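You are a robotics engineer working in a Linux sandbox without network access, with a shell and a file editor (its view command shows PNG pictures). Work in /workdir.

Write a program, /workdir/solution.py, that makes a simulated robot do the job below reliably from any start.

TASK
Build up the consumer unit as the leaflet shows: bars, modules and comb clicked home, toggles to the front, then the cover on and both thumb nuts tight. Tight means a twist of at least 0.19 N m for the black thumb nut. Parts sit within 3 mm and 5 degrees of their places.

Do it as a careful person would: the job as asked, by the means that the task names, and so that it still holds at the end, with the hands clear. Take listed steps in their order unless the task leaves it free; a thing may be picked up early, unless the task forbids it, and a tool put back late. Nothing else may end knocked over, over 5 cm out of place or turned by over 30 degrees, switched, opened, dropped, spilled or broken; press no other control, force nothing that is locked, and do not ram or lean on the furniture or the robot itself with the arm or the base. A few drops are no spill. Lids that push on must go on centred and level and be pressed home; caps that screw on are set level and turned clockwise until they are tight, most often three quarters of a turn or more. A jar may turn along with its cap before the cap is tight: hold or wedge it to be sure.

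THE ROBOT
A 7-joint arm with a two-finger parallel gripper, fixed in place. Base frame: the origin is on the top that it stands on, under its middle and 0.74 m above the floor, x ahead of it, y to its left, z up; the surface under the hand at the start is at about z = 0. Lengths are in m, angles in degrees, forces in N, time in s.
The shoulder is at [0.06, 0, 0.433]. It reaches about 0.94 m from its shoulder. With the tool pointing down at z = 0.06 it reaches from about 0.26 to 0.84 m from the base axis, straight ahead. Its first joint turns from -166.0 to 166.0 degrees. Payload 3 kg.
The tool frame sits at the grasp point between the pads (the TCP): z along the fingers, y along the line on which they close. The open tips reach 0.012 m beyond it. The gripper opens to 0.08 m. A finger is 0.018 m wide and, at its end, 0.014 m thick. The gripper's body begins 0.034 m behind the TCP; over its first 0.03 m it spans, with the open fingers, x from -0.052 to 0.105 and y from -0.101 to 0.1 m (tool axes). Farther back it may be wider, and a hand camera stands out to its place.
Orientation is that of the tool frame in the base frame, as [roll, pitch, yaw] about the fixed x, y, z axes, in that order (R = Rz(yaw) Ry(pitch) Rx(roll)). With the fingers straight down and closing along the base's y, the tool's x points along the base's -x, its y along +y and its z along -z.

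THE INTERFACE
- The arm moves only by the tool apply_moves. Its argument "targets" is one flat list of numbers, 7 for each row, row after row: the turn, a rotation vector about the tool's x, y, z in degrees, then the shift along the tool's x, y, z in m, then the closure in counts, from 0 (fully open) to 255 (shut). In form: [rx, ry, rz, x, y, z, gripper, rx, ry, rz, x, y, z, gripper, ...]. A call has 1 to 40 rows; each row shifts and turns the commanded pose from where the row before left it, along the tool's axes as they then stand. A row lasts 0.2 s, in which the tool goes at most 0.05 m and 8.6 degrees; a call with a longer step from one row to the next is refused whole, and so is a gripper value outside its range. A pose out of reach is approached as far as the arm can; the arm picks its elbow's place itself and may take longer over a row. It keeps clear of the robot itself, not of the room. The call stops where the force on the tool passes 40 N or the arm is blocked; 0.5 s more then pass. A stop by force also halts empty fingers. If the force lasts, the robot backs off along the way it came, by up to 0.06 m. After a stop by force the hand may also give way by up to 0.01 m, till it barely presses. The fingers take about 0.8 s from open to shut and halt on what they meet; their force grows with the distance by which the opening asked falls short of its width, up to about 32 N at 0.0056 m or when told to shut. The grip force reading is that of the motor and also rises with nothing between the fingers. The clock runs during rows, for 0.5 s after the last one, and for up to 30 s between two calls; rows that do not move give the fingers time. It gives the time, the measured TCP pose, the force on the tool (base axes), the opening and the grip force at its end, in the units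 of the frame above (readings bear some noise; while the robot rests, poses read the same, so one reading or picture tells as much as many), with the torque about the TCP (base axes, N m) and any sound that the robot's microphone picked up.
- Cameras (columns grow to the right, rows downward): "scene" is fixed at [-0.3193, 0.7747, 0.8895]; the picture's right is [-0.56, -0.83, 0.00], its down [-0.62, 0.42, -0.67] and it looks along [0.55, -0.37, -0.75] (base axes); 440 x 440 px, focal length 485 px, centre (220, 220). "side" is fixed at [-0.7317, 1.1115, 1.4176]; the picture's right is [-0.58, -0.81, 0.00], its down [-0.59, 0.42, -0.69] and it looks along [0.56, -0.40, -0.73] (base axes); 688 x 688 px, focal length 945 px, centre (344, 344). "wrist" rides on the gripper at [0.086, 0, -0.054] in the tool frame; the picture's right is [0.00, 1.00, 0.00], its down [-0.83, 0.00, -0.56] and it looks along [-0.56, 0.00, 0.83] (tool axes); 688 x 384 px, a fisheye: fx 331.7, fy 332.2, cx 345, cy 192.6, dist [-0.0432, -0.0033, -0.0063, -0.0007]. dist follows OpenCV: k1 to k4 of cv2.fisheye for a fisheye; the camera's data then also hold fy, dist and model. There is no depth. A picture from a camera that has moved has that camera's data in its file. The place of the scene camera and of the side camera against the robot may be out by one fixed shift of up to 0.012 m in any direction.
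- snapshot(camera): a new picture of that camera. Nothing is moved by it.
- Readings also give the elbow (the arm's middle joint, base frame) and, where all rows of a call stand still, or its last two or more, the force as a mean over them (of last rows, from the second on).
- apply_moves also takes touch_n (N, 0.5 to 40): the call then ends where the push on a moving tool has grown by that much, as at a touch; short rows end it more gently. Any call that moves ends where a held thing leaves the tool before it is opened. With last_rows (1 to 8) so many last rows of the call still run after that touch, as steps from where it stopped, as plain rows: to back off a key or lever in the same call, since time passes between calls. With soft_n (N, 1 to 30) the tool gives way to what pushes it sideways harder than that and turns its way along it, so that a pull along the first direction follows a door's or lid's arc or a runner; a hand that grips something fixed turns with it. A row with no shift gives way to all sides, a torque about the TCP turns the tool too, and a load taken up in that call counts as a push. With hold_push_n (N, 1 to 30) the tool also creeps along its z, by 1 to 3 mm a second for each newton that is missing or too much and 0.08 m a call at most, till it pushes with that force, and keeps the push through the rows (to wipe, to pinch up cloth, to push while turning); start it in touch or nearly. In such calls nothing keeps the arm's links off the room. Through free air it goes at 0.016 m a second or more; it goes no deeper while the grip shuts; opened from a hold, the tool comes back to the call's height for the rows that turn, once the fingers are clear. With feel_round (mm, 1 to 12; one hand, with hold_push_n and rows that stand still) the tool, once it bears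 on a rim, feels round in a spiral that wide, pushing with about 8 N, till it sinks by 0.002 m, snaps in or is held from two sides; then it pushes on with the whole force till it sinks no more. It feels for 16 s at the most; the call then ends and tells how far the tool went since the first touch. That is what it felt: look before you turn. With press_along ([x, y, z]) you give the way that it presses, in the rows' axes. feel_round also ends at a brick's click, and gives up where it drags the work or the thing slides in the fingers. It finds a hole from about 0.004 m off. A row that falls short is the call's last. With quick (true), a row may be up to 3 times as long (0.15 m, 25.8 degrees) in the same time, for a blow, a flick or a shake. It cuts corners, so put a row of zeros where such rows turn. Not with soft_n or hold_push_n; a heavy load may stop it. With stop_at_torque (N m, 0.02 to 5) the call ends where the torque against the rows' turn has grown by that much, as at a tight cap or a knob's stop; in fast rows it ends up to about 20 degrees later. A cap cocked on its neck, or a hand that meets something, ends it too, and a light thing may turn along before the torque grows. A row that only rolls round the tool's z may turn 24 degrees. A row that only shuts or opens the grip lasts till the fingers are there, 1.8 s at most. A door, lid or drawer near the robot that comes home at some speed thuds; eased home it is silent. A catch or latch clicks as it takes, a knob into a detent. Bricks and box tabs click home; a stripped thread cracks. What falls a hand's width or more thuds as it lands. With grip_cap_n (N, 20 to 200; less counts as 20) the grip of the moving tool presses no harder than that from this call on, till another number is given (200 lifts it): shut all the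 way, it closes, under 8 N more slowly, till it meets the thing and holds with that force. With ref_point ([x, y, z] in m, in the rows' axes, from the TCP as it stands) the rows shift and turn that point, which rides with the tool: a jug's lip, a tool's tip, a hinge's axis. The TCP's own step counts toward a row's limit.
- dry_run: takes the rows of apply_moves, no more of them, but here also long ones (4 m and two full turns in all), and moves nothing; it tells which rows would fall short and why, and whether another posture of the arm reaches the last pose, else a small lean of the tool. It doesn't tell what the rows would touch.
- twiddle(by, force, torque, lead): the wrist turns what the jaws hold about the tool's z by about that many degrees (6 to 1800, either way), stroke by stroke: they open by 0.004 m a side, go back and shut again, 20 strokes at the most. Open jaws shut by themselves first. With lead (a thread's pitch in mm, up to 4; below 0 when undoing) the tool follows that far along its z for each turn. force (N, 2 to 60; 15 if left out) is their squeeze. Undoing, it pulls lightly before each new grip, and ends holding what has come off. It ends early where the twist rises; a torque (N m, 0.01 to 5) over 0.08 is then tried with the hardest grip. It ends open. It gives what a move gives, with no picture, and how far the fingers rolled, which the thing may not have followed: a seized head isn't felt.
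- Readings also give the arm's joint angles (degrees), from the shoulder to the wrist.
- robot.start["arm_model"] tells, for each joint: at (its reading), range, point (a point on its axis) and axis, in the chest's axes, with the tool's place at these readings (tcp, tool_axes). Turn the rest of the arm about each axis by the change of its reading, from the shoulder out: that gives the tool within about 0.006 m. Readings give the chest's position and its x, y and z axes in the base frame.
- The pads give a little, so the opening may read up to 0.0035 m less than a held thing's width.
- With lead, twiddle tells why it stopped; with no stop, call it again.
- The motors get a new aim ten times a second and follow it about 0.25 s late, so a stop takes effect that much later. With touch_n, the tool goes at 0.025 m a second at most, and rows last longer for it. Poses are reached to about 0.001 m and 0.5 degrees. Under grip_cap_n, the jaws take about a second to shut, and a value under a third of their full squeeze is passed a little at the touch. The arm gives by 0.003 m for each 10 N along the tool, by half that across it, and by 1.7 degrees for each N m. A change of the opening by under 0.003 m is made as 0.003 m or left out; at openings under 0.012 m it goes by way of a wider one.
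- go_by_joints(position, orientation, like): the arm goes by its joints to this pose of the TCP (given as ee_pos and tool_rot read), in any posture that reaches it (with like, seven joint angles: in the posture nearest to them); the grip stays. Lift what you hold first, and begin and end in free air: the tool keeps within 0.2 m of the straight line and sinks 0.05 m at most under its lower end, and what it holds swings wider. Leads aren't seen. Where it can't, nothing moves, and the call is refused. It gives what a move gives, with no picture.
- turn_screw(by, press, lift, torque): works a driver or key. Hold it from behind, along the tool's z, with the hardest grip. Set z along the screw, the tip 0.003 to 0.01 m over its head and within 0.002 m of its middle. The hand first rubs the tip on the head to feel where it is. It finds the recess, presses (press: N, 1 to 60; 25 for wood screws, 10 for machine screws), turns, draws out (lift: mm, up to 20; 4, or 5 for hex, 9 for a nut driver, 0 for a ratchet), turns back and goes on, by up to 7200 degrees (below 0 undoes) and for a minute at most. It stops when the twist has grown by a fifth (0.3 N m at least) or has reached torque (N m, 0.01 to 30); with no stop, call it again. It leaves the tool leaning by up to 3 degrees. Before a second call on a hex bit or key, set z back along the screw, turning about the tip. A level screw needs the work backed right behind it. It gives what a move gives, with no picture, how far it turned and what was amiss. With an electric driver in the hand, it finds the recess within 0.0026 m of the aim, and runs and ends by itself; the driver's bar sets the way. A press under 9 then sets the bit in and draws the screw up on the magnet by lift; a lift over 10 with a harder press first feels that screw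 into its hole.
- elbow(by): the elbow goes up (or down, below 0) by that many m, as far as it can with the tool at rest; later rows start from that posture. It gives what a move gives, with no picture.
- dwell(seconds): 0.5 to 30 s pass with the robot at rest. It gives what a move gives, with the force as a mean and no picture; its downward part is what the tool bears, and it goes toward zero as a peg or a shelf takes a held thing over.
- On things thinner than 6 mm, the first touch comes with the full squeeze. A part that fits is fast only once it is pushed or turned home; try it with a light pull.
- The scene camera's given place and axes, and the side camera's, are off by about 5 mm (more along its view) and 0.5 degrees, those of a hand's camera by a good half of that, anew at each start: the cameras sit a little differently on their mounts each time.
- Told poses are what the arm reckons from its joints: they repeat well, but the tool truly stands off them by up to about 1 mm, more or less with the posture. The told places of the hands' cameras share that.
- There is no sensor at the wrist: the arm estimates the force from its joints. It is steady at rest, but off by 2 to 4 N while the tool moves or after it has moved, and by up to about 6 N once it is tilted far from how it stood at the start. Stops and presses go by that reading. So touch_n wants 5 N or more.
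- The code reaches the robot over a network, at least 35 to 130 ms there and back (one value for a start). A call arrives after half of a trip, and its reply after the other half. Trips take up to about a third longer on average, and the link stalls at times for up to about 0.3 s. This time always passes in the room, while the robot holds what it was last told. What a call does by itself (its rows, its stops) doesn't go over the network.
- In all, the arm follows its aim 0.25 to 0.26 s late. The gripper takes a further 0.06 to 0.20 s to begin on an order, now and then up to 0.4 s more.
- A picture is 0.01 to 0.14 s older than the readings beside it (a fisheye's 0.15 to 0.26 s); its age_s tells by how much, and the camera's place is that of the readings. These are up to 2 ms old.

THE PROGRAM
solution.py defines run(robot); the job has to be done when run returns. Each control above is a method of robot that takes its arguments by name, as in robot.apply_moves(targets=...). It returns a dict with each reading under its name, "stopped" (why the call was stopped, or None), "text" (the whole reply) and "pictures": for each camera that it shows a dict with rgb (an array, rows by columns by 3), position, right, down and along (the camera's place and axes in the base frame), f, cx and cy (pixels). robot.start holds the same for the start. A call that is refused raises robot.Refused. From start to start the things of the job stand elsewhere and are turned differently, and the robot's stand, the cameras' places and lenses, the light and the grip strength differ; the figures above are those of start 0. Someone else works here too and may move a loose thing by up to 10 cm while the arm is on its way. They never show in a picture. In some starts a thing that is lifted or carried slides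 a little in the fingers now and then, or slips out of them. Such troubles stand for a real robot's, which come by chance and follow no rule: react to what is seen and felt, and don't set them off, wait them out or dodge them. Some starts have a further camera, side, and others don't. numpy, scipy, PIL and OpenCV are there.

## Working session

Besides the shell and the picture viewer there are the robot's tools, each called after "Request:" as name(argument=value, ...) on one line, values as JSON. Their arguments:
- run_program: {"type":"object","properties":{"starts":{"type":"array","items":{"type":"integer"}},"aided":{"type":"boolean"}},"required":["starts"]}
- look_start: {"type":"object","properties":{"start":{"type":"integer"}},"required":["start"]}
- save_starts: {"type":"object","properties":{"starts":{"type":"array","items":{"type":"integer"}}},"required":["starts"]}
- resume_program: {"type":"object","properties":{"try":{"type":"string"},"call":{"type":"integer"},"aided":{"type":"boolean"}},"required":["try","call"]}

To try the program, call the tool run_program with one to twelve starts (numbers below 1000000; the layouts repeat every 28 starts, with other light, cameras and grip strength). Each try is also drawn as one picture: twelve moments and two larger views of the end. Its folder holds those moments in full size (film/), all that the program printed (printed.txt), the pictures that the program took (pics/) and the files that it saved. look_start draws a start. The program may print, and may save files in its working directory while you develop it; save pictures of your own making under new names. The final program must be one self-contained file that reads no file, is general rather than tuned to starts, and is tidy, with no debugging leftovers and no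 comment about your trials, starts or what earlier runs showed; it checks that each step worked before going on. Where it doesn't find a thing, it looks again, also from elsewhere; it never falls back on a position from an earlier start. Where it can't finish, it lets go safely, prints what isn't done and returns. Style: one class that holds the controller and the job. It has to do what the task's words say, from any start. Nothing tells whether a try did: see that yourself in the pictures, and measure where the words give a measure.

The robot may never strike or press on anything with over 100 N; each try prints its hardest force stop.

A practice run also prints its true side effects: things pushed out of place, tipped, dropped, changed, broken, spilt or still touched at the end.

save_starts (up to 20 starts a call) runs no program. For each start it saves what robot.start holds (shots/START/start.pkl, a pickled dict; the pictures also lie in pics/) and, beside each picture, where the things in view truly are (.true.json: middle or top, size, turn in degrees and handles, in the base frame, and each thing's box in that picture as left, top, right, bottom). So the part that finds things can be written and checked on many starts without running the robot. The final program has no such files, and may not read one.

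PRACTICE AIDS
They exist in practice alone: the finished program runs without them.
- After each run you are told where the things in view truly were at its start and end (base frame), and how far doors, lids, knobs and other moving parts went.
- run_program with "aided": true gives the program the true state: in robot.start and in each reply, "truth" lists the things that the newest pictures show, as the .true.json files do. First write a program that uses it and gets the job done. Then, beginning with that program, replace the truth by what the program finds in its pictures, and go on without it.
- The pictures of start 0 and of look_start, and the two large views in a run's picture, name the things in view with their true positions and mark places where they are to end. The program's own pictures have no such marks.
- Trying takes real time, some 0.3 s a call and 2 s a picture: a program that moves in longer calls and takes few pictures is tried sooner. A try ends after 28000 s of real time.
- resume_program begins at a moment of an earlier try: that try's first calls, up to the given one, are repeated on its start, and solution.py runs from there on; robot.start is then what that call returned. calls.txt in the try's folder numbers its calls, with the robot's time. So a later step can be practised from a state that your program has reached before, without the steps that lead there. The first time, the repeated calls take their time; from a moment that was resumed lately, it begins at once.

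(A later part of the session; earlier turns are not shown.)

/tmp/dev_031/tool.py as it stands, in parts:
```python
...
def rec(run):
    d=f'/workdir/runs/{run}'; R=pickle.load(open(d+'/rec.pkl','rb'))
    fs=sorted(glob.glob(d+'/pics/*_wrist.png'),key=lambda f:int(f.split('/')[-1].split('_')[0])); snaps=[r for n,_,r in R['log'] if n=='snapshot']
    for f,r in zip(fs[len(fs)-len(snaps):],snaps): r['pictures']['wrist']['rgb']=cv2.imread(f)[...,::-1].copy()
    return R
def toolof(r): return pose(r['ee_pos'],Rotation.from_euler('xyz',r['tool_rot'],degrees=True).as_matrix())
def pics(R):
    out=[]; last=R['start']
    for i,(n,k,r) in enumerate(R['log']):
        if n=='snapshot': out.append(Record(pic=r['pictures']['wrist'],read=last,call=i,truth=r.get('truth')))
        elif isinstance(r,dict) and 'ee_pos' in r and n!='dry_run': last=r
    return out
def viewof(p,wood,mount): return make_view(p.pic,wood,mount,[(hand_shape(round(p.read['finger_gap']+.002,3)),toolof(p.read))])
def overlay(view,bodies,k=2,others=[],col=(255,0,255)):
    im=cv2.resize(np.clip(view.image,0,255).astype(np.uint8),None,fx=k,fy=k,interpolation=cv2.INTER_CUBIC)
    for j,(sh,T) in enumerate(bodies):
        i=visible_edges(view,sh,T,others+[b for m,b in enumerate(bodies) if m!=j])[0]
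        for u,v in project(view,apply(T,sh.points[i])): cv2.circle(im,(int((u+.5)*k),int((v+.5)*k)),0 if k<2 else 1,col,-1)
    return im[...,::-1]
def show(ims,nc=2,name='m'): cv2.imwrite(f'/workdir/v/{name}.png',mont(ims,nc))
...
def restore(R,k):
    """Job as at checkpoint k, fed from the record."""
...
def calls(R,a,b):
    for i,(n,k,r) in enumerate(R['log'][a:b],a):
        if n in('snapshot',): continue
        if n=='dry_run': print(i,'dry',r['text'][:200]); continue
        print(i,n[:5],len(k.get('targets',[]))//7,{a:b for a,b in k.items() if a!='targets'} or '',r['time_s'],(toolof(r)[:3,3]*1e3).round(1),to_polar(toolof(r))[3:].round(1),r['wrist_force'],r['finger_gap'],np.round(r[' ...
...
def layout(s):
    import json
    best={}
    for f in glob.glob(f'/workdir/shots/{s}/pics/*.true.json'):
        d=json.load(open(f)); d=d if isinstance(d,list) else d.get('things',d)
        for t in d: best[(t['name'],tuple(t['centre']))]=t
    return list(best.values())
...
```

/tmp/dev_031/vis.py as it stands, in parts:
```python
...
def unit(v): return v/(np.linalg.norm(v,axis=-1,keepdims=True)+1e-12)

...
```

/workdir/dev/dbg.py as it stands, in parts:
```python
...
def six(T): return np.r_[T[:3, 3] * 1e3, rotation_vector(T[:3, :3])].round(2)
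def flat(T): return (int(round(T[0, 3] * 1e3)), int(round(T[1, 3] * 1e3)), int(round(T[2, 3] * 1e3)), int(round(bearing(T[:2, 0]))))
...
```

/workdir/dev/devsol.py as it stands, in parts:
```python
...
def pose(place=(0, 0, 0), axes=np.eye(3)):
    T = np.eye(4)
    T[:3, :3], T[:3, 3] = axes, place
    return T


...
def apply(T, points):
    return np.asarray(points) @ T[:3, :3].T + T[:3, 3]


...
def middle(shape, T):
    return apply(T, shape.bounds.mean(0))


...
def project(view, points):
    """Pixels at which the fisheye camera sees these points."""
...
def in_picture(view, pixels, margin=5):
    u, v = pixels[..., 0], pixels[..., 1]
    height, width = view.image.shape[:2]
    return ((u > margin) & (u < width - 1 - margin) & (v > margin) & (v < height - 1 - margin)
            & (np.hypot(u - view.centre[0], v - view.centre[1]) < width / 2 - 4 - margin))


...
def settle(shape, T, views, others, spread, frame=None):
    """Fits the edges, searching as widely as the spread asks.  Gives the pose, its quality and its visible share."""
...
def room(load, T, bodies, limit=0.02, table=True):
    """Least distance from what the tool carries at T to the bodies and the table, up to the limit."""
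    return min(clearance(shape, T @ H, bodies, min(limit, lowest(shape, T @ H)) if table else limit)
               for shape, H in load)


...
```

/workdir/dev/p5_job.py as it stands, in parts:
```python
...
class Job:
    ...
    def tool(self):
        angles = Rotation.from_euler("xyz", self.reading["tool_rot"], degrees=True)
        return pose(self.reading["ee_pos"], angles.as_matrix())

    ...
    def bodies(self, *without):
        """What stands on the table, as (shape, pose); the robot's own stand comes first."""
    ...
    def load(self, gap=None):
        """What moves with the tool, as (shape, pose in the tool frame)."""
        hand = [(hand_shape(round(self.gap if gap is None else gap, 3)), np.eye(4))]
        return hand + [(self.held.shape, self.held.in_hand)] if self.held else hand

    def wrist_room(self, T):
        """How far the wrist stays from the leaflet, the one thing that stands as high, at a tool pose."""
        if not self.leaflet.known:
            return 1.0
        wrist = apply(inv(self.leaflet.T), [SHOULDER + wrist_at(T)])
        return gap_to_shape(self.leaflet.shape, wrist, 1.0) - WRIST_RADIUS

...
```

```bash
cd /workdir && sed -n 466,515p runs/033_start28/notes.txt | cut -c1-220; grep -n "gone thumb" -B14 -A12 runs/033_start28/notes.txt | cut -c1-200 | head -90
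```

```text
== ('green breaker', (80, 0, 25)) 1 1722.7 [64.3, 42.4, -12.2, 94.5, 2.2, 52.1, -34.2]
   call 824 cpu 367
   [pic 136 ]
   [pic 137 ]
   [pic 138 ]
  search green breaker [(0.5, (505, 519, 9, -161), 90, 1), (0.47, (505, 519, 8, 165), 90, 3), (0.46, (506, 519, 9, 56), 90, 3)]
  plan green breaker 9.77 [  0.65  50.87   0.02  51.99 -27.58  21.55] 0.068 (127, 484, 9, -175) [ 0.  0. 20.] [ 0.  0. 20.]
   [pic 139 ]
  search green breaker [(0.56, (505, 519, 9, -177), 90, 1), (0.47, (505, 519, 8, 166), 89, 3), (0.47, (506, 519, 9, 140), 90, 1)]
  plan green breaker 8.77 [  0.65  50.89   0.02  52.   -27.58  21.55] 0.068 (127, 484, 9, -175) [ 0.  0. 20.] [ 0.  0. 20.]
SETBACK the hand stopped 32 mm and 1 degrees short
== ('green breaker', (80, 0, 25)) 2 1775.7 [64.3, 67.5, -10.3, 68.1, -15.2, 70.8, -36.0]
   call 841 cpu 395
   [pic 140 ]
   [pic 141 ]
   [pic 142 ]
  search green breaker [(0.51, (506, 519, 9, -149), 90, 1), (0.45, (506, 519, 8, 84), 90, 3), (0.45, (506, 519, 8, -173), 89, 3)]
  plan green breaker 13.77 [  0.65  50.89   0.02  51.91 -27.55  21.59] 0.068 (127, 484, 9, -175) [ 0.  0. 20.] [ 0.  0. 20.]
   [pic 143 ]
  search green breaker [(0.57, (505, 519, 9, -164), 90, 1), (0.57, (505, 519, 9, -168), 90, 1), (0.48, (505, 519, 9, -105), 90, 1)]
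  plan green breaker 12.77 [  0.65  50.9    0.02  51.92 -27.55  21.59] 0.068 (127, 484, 9, -175) [ 0.  0. 20.] [ 0.  0. 20.]
SETBACK the hand stopped 29 mm and 0 degrees short
== ('green breaker', (80, 0, 25)) 3 1830.0 [61.6, 67.8, -6.2, 67.2, -19.6, 71.8, -34.4]
   call 862 cpu 420
   [pic 144 ]
   [pic 145 ]
   [pic 146 ]
  search green breaker [(0.5, (505, 519, 9, -151), 90, 1), (0.5, (505, 519, 9, -160), 90, 1), (0.46, (505, 519, 8, 37), 90, 3)]
  plan green breaker 17.77 [  0.65  50.89   0.02  51.89 -27.54  21.6 ] 0.068 (127, 484, 9, -175) [ 0.  0. 20.] [ 0.  0. 20.]
   [pic 147 ]
  search green breaker [(0.57, (505, 519, 9, -163), 90, 1), (0.49, (505, 519, 9, 173), 90, 1), (0.45, (505, 519, 8, 155), 89, 3)]
  plan green breaker 16.77 [  0.65  50.89   0.02  51.95 -27.56  21.57] 0.068 (127, 484, 9, -175) [ 0.  0. 20.] [ 0.  0. 20.]
SETBACK the hand stopped 21 mm and 1 degrees short
== ('green breaker', (80, 0, 25)) 4 1882.9 [66.2, 69.7, -13.2, 66.6, -12.1, 70.4, -37.1]
   call 879 cpu 447
   [pic 148 ]
   [pic 149 ]
   [pic 150 ]
  search green breaker [(0.51, (505, 518, 9, -161), 90, 1), (0.46, (505, 518, 9, 162), 90, 1), (0.45, (505, 518, 8, 110), 90, 3)]
  plan green breaker 21.77 [  0.65  50.87   0.02  52.03 -27.59  21.53] 0.068 (127, 484, 9, -175) [ 0.  0. 20.] [ 0.  0. 20.]
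   [pic 151 ]
  search green breaker [(0.57, (505, 519, 9, 172), 90, 1), (0.48, (505, 519, 9, 144), 90, 1), (0.43, (505, 519, 8, 165), 89, 3)]
  plan green breaker 20.77 [  0.65  50.88   0.02  51.93 -27.56  21.58] 0.068 (127, 484, 9, -175) [ 0.  0. 20.] [ 0.  0. 20.]
SETBACK the hand stopped 14 mm and 0 degrees short
== ('green breaker', (80, 0, 25)) 5 1935.4 [63.9, 70.5, -9.9, 65.2, -15.2, 71.3, -36.1]
   call 897 cpu 472
   [pic 152 ]
   [pic 153 ]
   [pic 154 ]
  search green breaker [(0.5, (505, 519, 9, -146), 90, 1), (0.46, (505, 519, 8, 174), 90, 3), (0.46, (505, 519, 9, 74), 90, 3)]
636-  search thumb nut [(0.37, (438, 76, 0, -16), 12, 3), (0.36, (439, 80, 1, -150), 21, 3), (0.33, (437, 84, 4, 53), 45, 3)]
637-  plan thumb nut 5.57 [ 0.39 11.48  0.02 78.52 -4.32 10.92] 0.041 (490, 160, 0, -94) [ 0.  0. 20.] [  5.97 -29.4    3.  ]
638-   [pic 189 ]
639-  search thumb nut [(0.36, (440, 76, -1, -2), 8, 3), (0.3, (434, 83, 4, 56), 48, 3), (0.28, (449, 72, 15, -116), 107, 3)]
640-  plan thumb nut 5.14 [ 0.39 11.61  0.02 48.37 -9.75  7.99] 0.041 (490, 160, 0, -64) [ 0.  0. 20.] [49.53 75.14  3.  ]
641-   [pic 190 ]
642-  search thumb nut [(0.35, (440, 77, -1, 157), 3, 3), (0.31, (442, 77, -1, 2), 7, 3), (0.27, (442, 85, 19, -78), 141, 3)]
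643-  plan thumb nut 4.21 [ 0.39 11.69  0.02 48.42 -9.08  9.68] 0.041 (490, 160, 0, -64) [ 0.  0. 20.] [32.95 50.14  3.  ]
644-   [pic 191 ]
645-   in hand [-1.29 -0.36  1.52 -0.24  0.81 -0.09] 0.62 
646-  plan thumb nut -0.28 [ 0.39 11.48  0.01 78.52 -0.    0.  ] 0.041 seat [ 0.  0. 20.] [ 0.  0. 20.]
647-  plan cover -0.3 [  0.33 -18.8    0.06  19.28  -0.     0.  ] 0.027 seat [ 0.  0. 20.] [ 0.  0. 20.]
648-   [pic 192 ]
649-  search cover [(0.68, (374, -52, 0, 0), 0, 0), (0.67, (374, -52, 0, 0), 0, 0), (0.61, (374, -52, 0, 0), 0, 3)]
650:  gone thumb nut 0.03 0.95
651-   [pic 193 ]
652-   [pic 194 ]
653-   [pic 195 ]
654-  search thumb nut [(0.29, (490, 161, 18, 92), 171, 3), (0.28, (493, 158, -1, 158), 14, 3), (0.17, (480, 161, 6, 85), 66, 3)]
655-   [pic 196 ]
656-   [pic 197 ]
657-   [pic 198 ]
658-   [pic 199 ]
659-   [pic 200 ]
660-   [pic 201 ]
661-   [pic 202 ]
662-   [pic 203 ]
--
722-   lowered [-0.04 -0.26  6.22  0.31  0.16  0.33] [0.5, -2.6, 1.1] None
723-   stopped: stopped in row 6: it sank and bears again, or is held from two sides; the commanded pose is now the measured o [0.4, -4.9, 1.1]
724-   felt [ 0.   -0.48  6.02  0.31 -0.26  0.42] stopped in row 6: it sank and bears again, or is held from two sides; the commanded pose is now the measured one [0.4, -4.9, 1.1]
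725-   rolled 138.3603967966576 [   0.08   -1.75    5.62    0.69   -0.51 -137.97] None [0.2, -7.1, 6.7]
726-   twiddle None 900.0 [-0.07 -0.95 15.9 ] [-90.57  -0.3   -0.2 ] 0.0393 [69.2, 36.6, -9.3, 126.6, 17.5, 17.8, 78.2]
727-   twiddle None 900.0 [-0.07 -1.05 14.4 ] [-90.76  -0.21  -0.5 ] 0.0393 [66.4, 36.6, -7.0, 126.9, 13.9, 16.7, 80.8]
728-   twiddle the twist at the wrist rose to the torque asked for 241.0 [-0.37 -0.85 16.1 ] [30.1   0.24 -0.21] 0.0393 [39.8, 37.4, 14.3, 126.0, -26.3, 19.1, -11.4]
729-   twiddle the twist at the wrist rose to the torque asked for 23.0 [-0.27 -1.55 16.6 ] [58.15  0.08 -0.05] 0.0393 [33.8, 38.6, 19.4, 125.2, -34.5, 21.2, -33.7]
730-   [pic 224 ]
731-   seated [-0.28  0.19  0.04  0.24 -0.36  0.  ] 0.77
732-== ('thumb nut', (150, 0, 74.8)) 0 2889.5 [29.5, 31.5, 24.7, 128.3, -30.0, 25.6, -37.1]
733-   call 1300 cpu 629
734-  plan thumb nut 11.14 [  0.46  20.37   0.02 137.48   0.88   0.59] 0.041 (490, 40, 16, -65) [ 0.  0. 20.] [ 0.  0. 20.]
735-   [pic 225 ]
736:  gone thumb nut 0.03 1.0
737-   [pic 226 ]
738-   [pic 227 ]
739-   [pic 228 ]
740-  search thumb nut [(0.37, (552, 293, 13, 143), 90, 1), (0.33, (553, 293, 11, -111), 89, 3), (0.31, (553, 292, 11, -103), 90, 3)]
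741-SETBACK the hand cannot get at the thumb nut
742-== ('thumb nut', (150, 0, 74.8)) 1 2916.0 [51.8, -4.5, -40.2, 142.4, -4.5, 41.2, -86.6]
743-   call 1315 cpu 635
744-   [pic 229 ]
745-   [pic 230 ]
746-   [pic 231 ]
747-  search thumb nut [(0.43, (553, 292, 13, 149), 90, 1), (0.36, (553, 292, 12, 66), 90, 3), (0.35, (552, 292, 12, 59), 87, 3)]
748-  drag thumb nut [  0.57  31.31   0.04 -31.31  -7.79 -12.82] [ -17.86 -219.27    0.  ] (553, 292, 13, 66)
```

```bash
cd /workdir && cat > /tmp/u.py <<'E'
exec(open('/workdir/dev/tool.py').read())
R=rec('033_start28'); P=pics(R)
calls(R,835,843)
print()
calls(R,P[191].call-1,P[192].call)
ims=[P[i].pic['rgb'][...,::-1] for i in (139,191,192,194,225,228)]
show(ims)
E
python3 /tmp/u.py | cut -c1-250; sed -n 663,700p runs/033_start28/notes.txt | grep -v pic | cut -c1-200
```

```text
835 apply 11  1755.3 [472.4 507.4 125.4] [ 51.9 -27.5  21.1] [-0.5, -2.4, -1.0] 0.069 [ 65  59 -11  74 -15  74 -38]  
836 apply 3  1756.5 [471.7 506.3 110.1] [ 52.1 -27.6  21.6] [-0.9, -2.0, -0.5] 0.069 [ 65  61 -11  72 -15  74 -38]  
838 dry every row is in reach
839 apply 1  1772.4 [471.7 506.3 110.1] [ 52.1 -27.6  21.6] [-0.9, -2.0, -0.4] 0.069 [ 65  61 -11  72 -15  74 -38]  
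840 apply 10 {'touch_n': 12} 1775.7 [472.3 507.1  57.2] [ 51.7 -27.5  21. ] [-0.5, -2.8, 0.1] 0.069 [ 64  68 -10  68 -15  71 -36] stopped in row 6: the force on the tool changed by as much as was asked; the commanded pose now lies on the row's line, 
841 apply 1  1776.6 [472.4 507.2  57.1] [ 51.8 -27.6  21.6] [-0.3, -2.6, -0.1] 0.08 [ 64  68 -10  67 -15  72 -36]  
842 apply 5  1778.2 [472.3 506.2 125.4] [ 51.9 -27.6  21.5] [1.4, -2.3, 0.6] 0.08 [ 65  59 -10  73 -16  74 -37]  

1136 elbow 0 {'by': 0.3} 2400.1 [490.7 160.   47.7] [-24.9   4.4   9. ] [-1.3, -2.4, 0.4] 0.0243 [ 31  39  -8 131  28  22   2]  {'out of reach, approached as far as the arm can': 'row 1'}
1138 apply 4  2401.6 [492.  159.5  25.9] [-24.6   5.    9.6] [-0.5, -2.2, -0.2] 0.0243 [ 29  42  -6 129  29  21   0]  
1139 apply 6 {'touch_n': 6} 2403.5 [492.3 159.8  16.7] [-24.6   5.1   9.7] [-0.9, -2.8, -0.4] 0.0243 [ 29  44  -6 128  29  20   0] stopped in row 6: the force on the tool changed by as much as was asked; the commanded pose now lies on the row's line,
1140 apply 1  2404.5 [492.3 159.9  16.7] [-24.2   5.    9.7] [-1.2, -2.1, -0.7] 0.0363 [ 29  44  -6 128  29  20   0]  
1141 apply 5  2406.0 [491.7 160.3  66.8] [-24.3   4.7   9.9] [0.2, -2.0, 0.0] 0.0363 [ 32  36  -9 132  26  25   3]  
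1142 dry every row is in reach
1143 dry every row is in reach
1144 elbow 0 {'by': 0.3} 2407.9 [491.7 160.3  66.8] [-24.3   4.7   9.9] [0.2, -2.0, 0.0] 0.0363 [ 32  36  -9 132  26  25   3]  {'out of reach, approached as far as the arm can': 'row 1'}
1145 apply 15  2411.4 [ 468.5 -139.3  121.4] [19.1  0.1 -0.1] [0.1, -2.7, -0.4] 0.0262 [  0  24 -13 146  28  12 -40]  
1146 elbow 0 {'by': 0.3} 2412.3 [ 468.6 -139.2  121.4] [19.1  0.1 -0.1] [0.1, -2.7, -0.5] 0.0262 [  0  24 -13 146  28  12 -40]  {'out of reach, approached as far as the arm can': 'row 1'}
1147 apply 5  2413.8 [ 374.8 -107.9  118.5] [19.2  0.1 -0.1] [-0.8, -3.2, -0.9] 0.0262 [-10  18   0 162  37   0 -47]  
  search thumb nut [(0.39, (491, 160, 20, -180), 176, 3), (0.04, (686, 904, 53, 106), 29, 3), (0.04, (694, 892, 71, -2), 140, 3)]
straightening [-37.3, -8.4, 66.9, 142.4, 11.9, 41.5, 81.4] [-37.3, -8.4, 66.9, 142.4, 11.9, 41.5, 81.4] (466, 226, 309, 119)
straightened [-43.1, 7.3, 70.5, 146.9, -13.9, 31.4, 100.2] None
straightening [-43.1, 7.3, 70.5, 146.9, -13.9, 31.4, 100.2] [-43.1, 7.3, 70.5, 146.9, -13.9, 31.4, 100.2] (453, 218, 250, 119)
straightened [26.5, -13.1, 2.5, 141.3, 0.8, 51.7, 89.4] None
  search thumb nut [(0.34, (490, 160, 19, 93), 176, 3), (0.31, (490, 159, 18, -167), 173, 3), (0.03, (647, -4, 117, 30), 72, 3)]
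  search thumb nut [(0.49, (490, 160, 0, 110), 0, 0)]
  plan cover -1.3 [  0.33 -18.79   0.06  19.26  -0.     0.  ] 0.027 seat [ 0.  0. 20.] [ 0.  0. 20.]
   in hand [ 0.88 -0.2   0.    0.2   0.04  0.21] 0.67 
   unit [ 0.7   0.12  0.   -0.    0.   -0.05] 0.57
   in hand [ 0.18 -0.15  0.35  0.06 -0.03  0.01] 0.69 
   error [-0.91  0.51 -0.34  0.07  0.03  0.03] 0.96 unit [ 0.05 -0.    0.24 -0.09  0.04  0.03]
   in hand [ 0.02 -0.13 -0.17  0.04 -0.01  0.04] 0.7 
   error [-0.23 -0.04 -0.1   0.14  0.08  0.11] 0.39 unit [-0.24  0.02  0.28 -0.06  0.08 -0.01]
   lowered [-0.27  0.33  0.39  0.54  0.08  0.11] [-0.7, -2.2, 0.2] None
   lowered [-0.26 -0.08  0.2   0.24  0.08  0.11] [-1.8, -2.2, -1.2] None
   seated [-0.58 -0.71  0.61 -0.05  0.07  0.03] 0.74
== ('thumb nut', (-150, 0, 74.8)) 0 2585.1 [51.4, 20.3, -7.5, 146.6, 11.6, 13.5, -52.5]
   call 1228 cpu 611
  plan thumb nut 5.46 [  0.46  20.39   0.02 174.61  -1.41 -14.93] 0.041 (490, 40, 0, 116) [ 0.  0. 20.] [56.24 20.9   3.  ]
  search thumb nut [(0.53, (491, 160, 0, 6), 0, 0), (0.0, (432, 90, 0, 21), 0, 0), (0.0, (433, 85, 0, -100), 0, 0)]
  plan thumb nut 4.46 [  0.46  20.31   0.02 174.69  -1.39 -14.94] 0.041 (490, 40, 0, 116) [ 0.  0. 20.] [28.13 10.41  3.  ]
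   in hand [-0.25 -0.12  0.07 -0.06 -0.24 -0.02] 0.65 
  plan thumb nut -0.35 [ 0.43  5.32  0.01 50.21 -0.    0.  ] 0.041 seat [ 0.  0. 20.] [ 0.  0. 20.]
```

View /workdir/v/m.png

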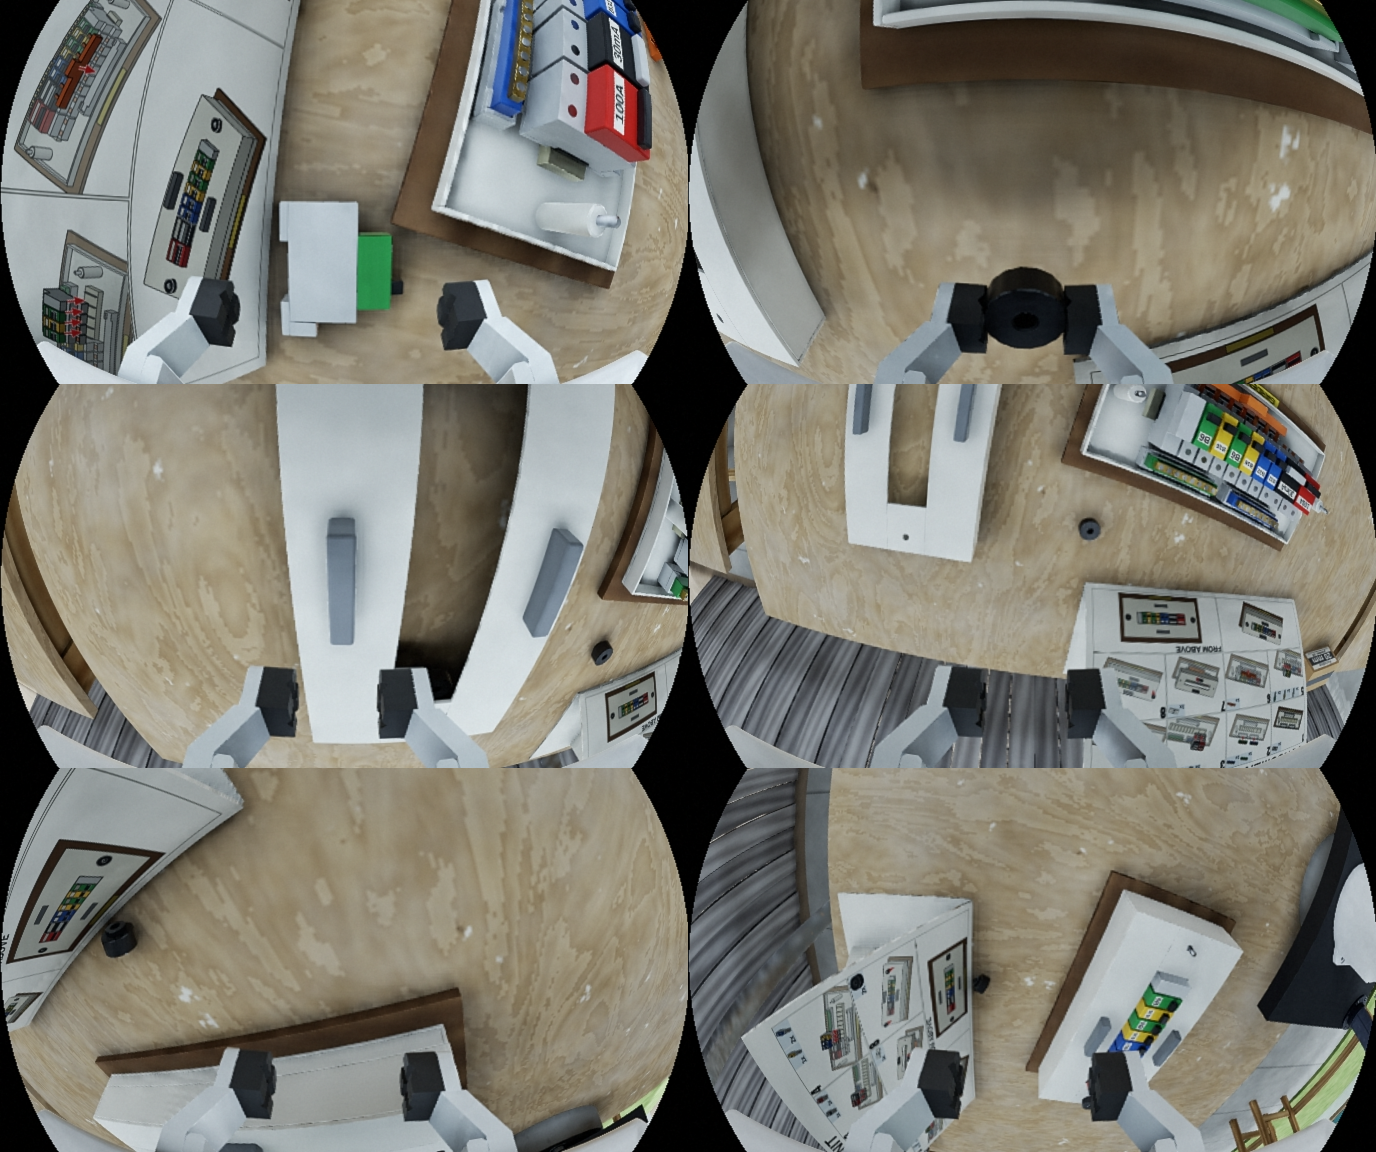

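```bash
cd /workdir && ls runs/033_start28; cat > /tmp/u.py <<'E'
exec(open('/workdir/dev/tool.py').read())
R=rec('033_start28'); P=pics(R)
k=max(i for i,s in enumerate(R['states']) if s['call']<840); job=restore(R,k)
T=toolof(R['log'][840][2])
for t in job.things:
    c=room(job.load(0.069),T,[(t.shape,t.T)],0.1,False)
    if c<0.1: print(t.name,round(c,4),flat(t.T))
print('wrist',job.wrist_room(T), R['log'][840][2]['elbow'], R['log'][840][2]['torque'])
ims=[]
for p in (139,151):
    v=viewof(P[p],job.wood,job.mount); ims.append(overlay(v,[(job.leaflet.shape,job.leaflet.T),(job.unit.shape,job.unit.T)],1))
for p in (136,137,138,152):
    v=viewof(P[p],job.wood,job.mount); ims.append(overlay(v,[(job.leaflet.shape,job.leaflet.T)],1))
show(ims)
print([ (t['name'],t['centre'],t.get('yaw')) for t in layout(28) if 'leaf' in t['name']])
E
python3 /tmp/u.py | cut -c1-250; grep -h "search leaflet" runs/033_start28/notes.txt
```

```text
calls.txt
film
film.png
notes.txt
pics
printed.txt
rec.pkl
solution.py
unit 0.0296 (334, 300, 0, -95)
leaflet 0.0202 (548, 293, 2, -81)
green breaker -0.0123 (461, 507, 119, -93)
wrist 0.0974507832306343 [0.2131, 0.2849, 0.4791] [0.24, 0.25, -0.12]
[]
  search leaflet [(0.23, (549, 288, 2, -82), 30, 0), (0.2, (802, 228, 2, 81), 30, 0), (0.16, (789, 170, 2, 85), 30, 0)]
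  search leaflet [(0.37, (548, 293, 2, -81), 30, 0), (0.28, (-100, 706, 2, 90), 30, 0), (0.27, (-100, 749, 2, 90), 30, 0)]
```

View /workdir/v/m.png

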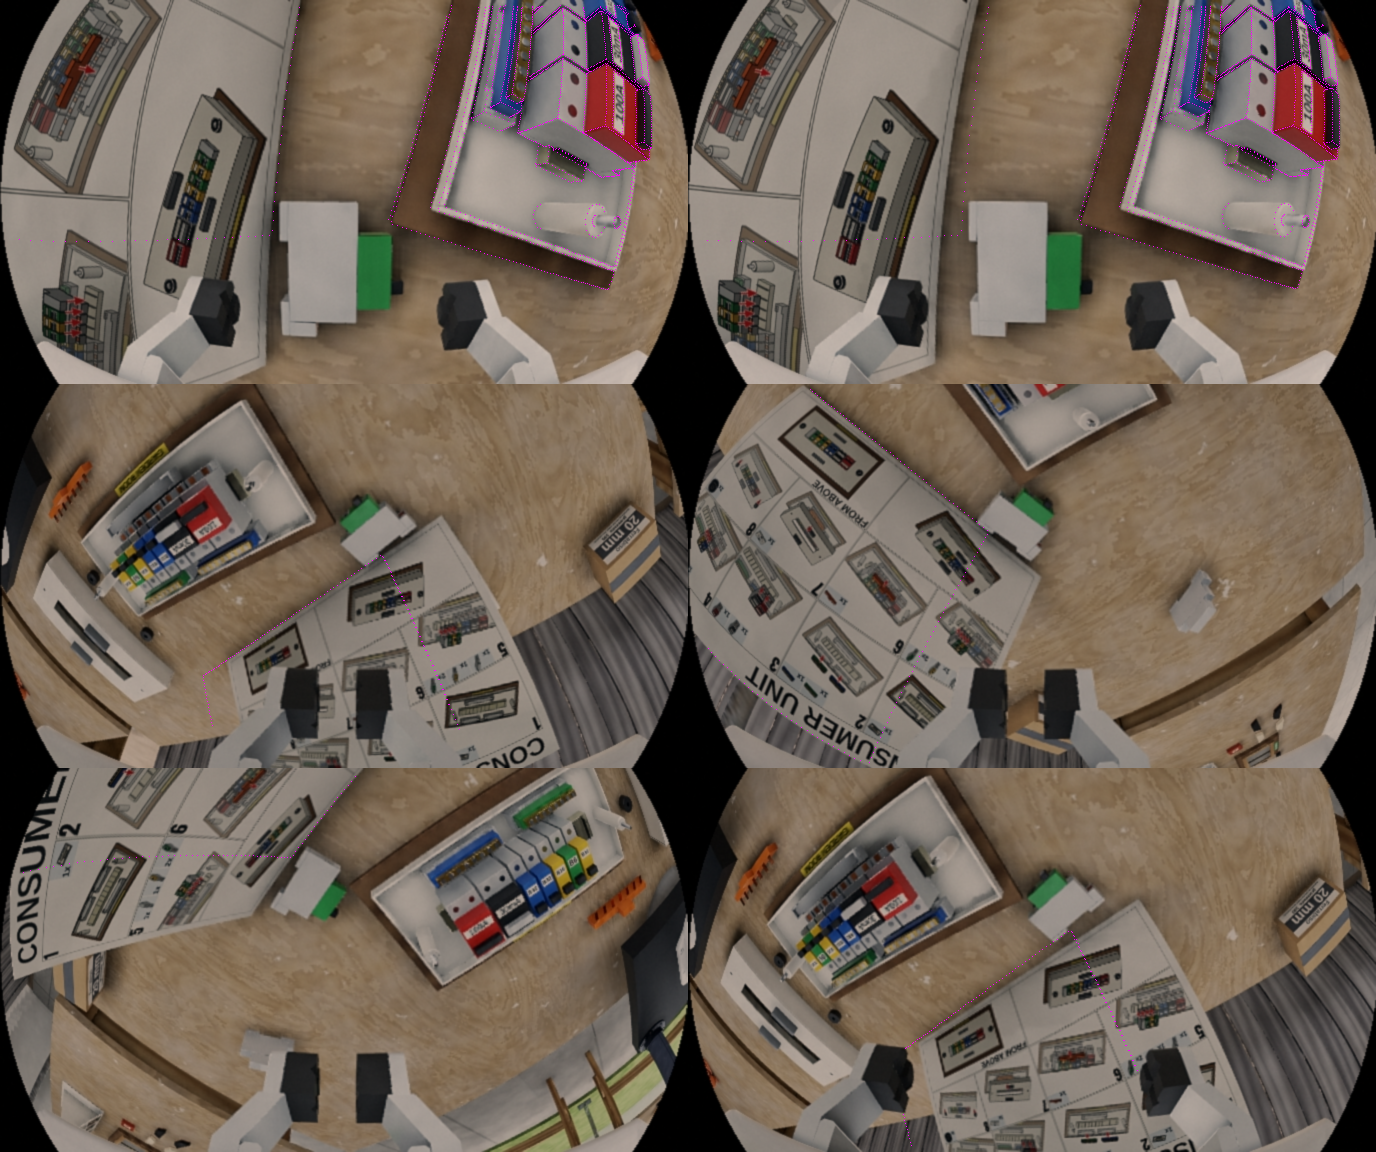

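```bash
cd /workdir && cat > /tmp/u.py <<'E'
exec(open('/workdir/dev/tool.py').read())
ims=[]
for d in sorted(glob.glob('/workdir/runs/0[23]*/rec.pkl'))[::-1]:
    run=d.split('/')[-2]
    if int(run[:3])<28: continue
    s=int(run.split('start')[1])
    if any(s==x for x,_ in ims): continue
    R=pickle.load(open(d,'rb'))
    if not R['states']: continue
    R['log']=R['log'][:R['states'][0]['call']]
    fs=sorted(glob.glob(f'/workdir/runs/{run}/pics/*_wrist.png'),key=lambda f:int(f.split('/')[-1].split('_')[0]))
    snaps=[r for n,_,r in R['log'] if n=='snapshot']
    fs=[f for f in fs if not f.endswith('/000_wrist.png')]
    for f,r in zip(fs,snaps): r['pictures']['wrist']['rgb']=cv2.imread(f)[...,::-1].copy()
    job=restore(R,0); P=pics(R); views=[viewof(p,job.wood,job.mount) for p in P]
    L=job.leaflet; t0=time.time()
    xs=np.arange(-.12,.13,.02)
    fits=[settle(L.shape,L.T@pose([x,0,0]),views[:12],job.bodies(L),(12,12,0,0,0,3)) for x in xs]
    T=max(fits,key=lambda f:f[1])[0]
    print(run,six(inv(L.T)@T)[[0,1,5]],' '.join('%d'%(100*f[1]) for f in fits),flat(inv(job.unit.T)@T),round(time.time()-t0,1))
    v=max(views[:12],key=lambda v:in_picture(v,project(v,apply(T,L.shape.points))).mean()/norm(v.T[:3,3]-middle(L.shape,T))**.3)
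    im=np.clip(v.image,0,255).astype(np.uint8)[...,::-1].copy()
    for u,w in project(v,apply(T,L.shape.points)): cv2.circle(im,(int(u),int(w)),2,(255,0,255),-1)
    ims.append((s,cv2.resize(im,None,fx=.5,fy=.5,interpolation=cv2.INTER_AREA)))
show([i for _,i in ims],4)
E
python3 /tmp/u.py | cut -c1-250
```

```text
033_start33 [ 0.56 -0.46 -0.05] 48 48 48 52 62 62 62 62 59 47 47 47 47 (-15, 182, 2, -7) 2.0
033_start31 [-0.18  0.02 -0.02] 49 49 51 54 68 68 68 68 68 68 59 51 48 (42, 164, 1, 4) 1.8
033_start28 [-90.57  -0.35  -0.07] 61 61 61 61 61 48 48 48 41 37 37 36 33 (-98, 193, 2, 13) 1.8
033_start23 [-46.24  -0.52  -0.08] 54 54 67 67 67 67 67 53 51 51 50 43 43 (-5, 178, 2, -14) 1.9
033_start21 [-0.11 -0.24 -0.  ] 49 49 55 55 56 68 68 68 68 55 53 53 43 (-10, 174, 2, -3) 1.8
032_start45 [ 0.93 -0.41  0.05] 46 50 50 64 64 64 64 64 64 52 50 50 50 (-40, 156, 1, 2) 1.9
032_start27 [ 0.16 -0.19 -0.08] 54 54 54 59 69 69 69 69 69 50 49 49 46 (-36, 164, 2, -11) 2.0
032_start26 [-0.63 -0.15 -0.04] 53 53 57 57 72 72 72 70 70 50 50 48 46 (8, 162, 2, -12) 2.1
032_start20 [ 1.57 -0.35  0.11] 48 48 48 49 57 56 56 56 58 45 44 44 44 (-45, 156, 2, 0) 2.1
032_start11 [-0.56 -0.28 -0.09] 46 46 46 51 63 63 63 63 65 50 50 50 49 (-44, 167, 1, 0) 1.9
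031_start43 [-0.04 -0.28  0.06] 48 48 49 54 59 67 67 67 67 58 58 53 50 (8, 212, 2, 3) 1.8
031_start25 [-0.03 -0.   -0.  ] 43 45 45 50 63 63 63 63 63 46 45 47 46 (-101, 146, 2, 4) 1.8
030_start24 [-0.06 -0.31  0.09] 44 44 45 50 62 62 62 62 62 52 51 45 41 (33, 179, 2, -2) 1.8
030_start22 [-0.34 -0.55  0.29] 51 51 51 56 68 68 68 68 68 55 52 54 54 (-75, 173, 1, 8) 1.8
030_start17 [ 1.13 -0.2   0.09] 52 52 52 69 69 69 69 69 69 54 53 53 53 (-39, 156, 2, 2) 1.9
029_start51 [-0.6  -0.47  0.03] 46 46 47 52 64 64 64 64 64 50 50 49 48 (-5, 178, 2, -14) 1.9
029_start50 [ 0.26 -0.15  0.08] 49 49 50 55 69 69 68 68 71 56 53 53 53 (-74, 174, 1, 8) 1.8
029_start49 [-0.   -0.27  0.01] 44 44 50 50 50 61 61 61 61 49 48 48 39 (-10, 174, 2, -3) 1.8
029_start48 [-0.69 -0.04  0.  ] 42 42 42 44 49 49 49 49 49 38 37 37 36 (-46, 159, 1, 0) 1.8
028_start41 [ 0.31 -0.51  0.21] 50 50 50 56 56 61 61 61 61 52 50 45 43 (-48, 144, 2, -1) 1.8
028_start29 [-0.09  0.01 -0.01] 54 53 53 59 72 72 72 72 72 56 54 54 53 (-78, 199, 1, 3) 1.7
```

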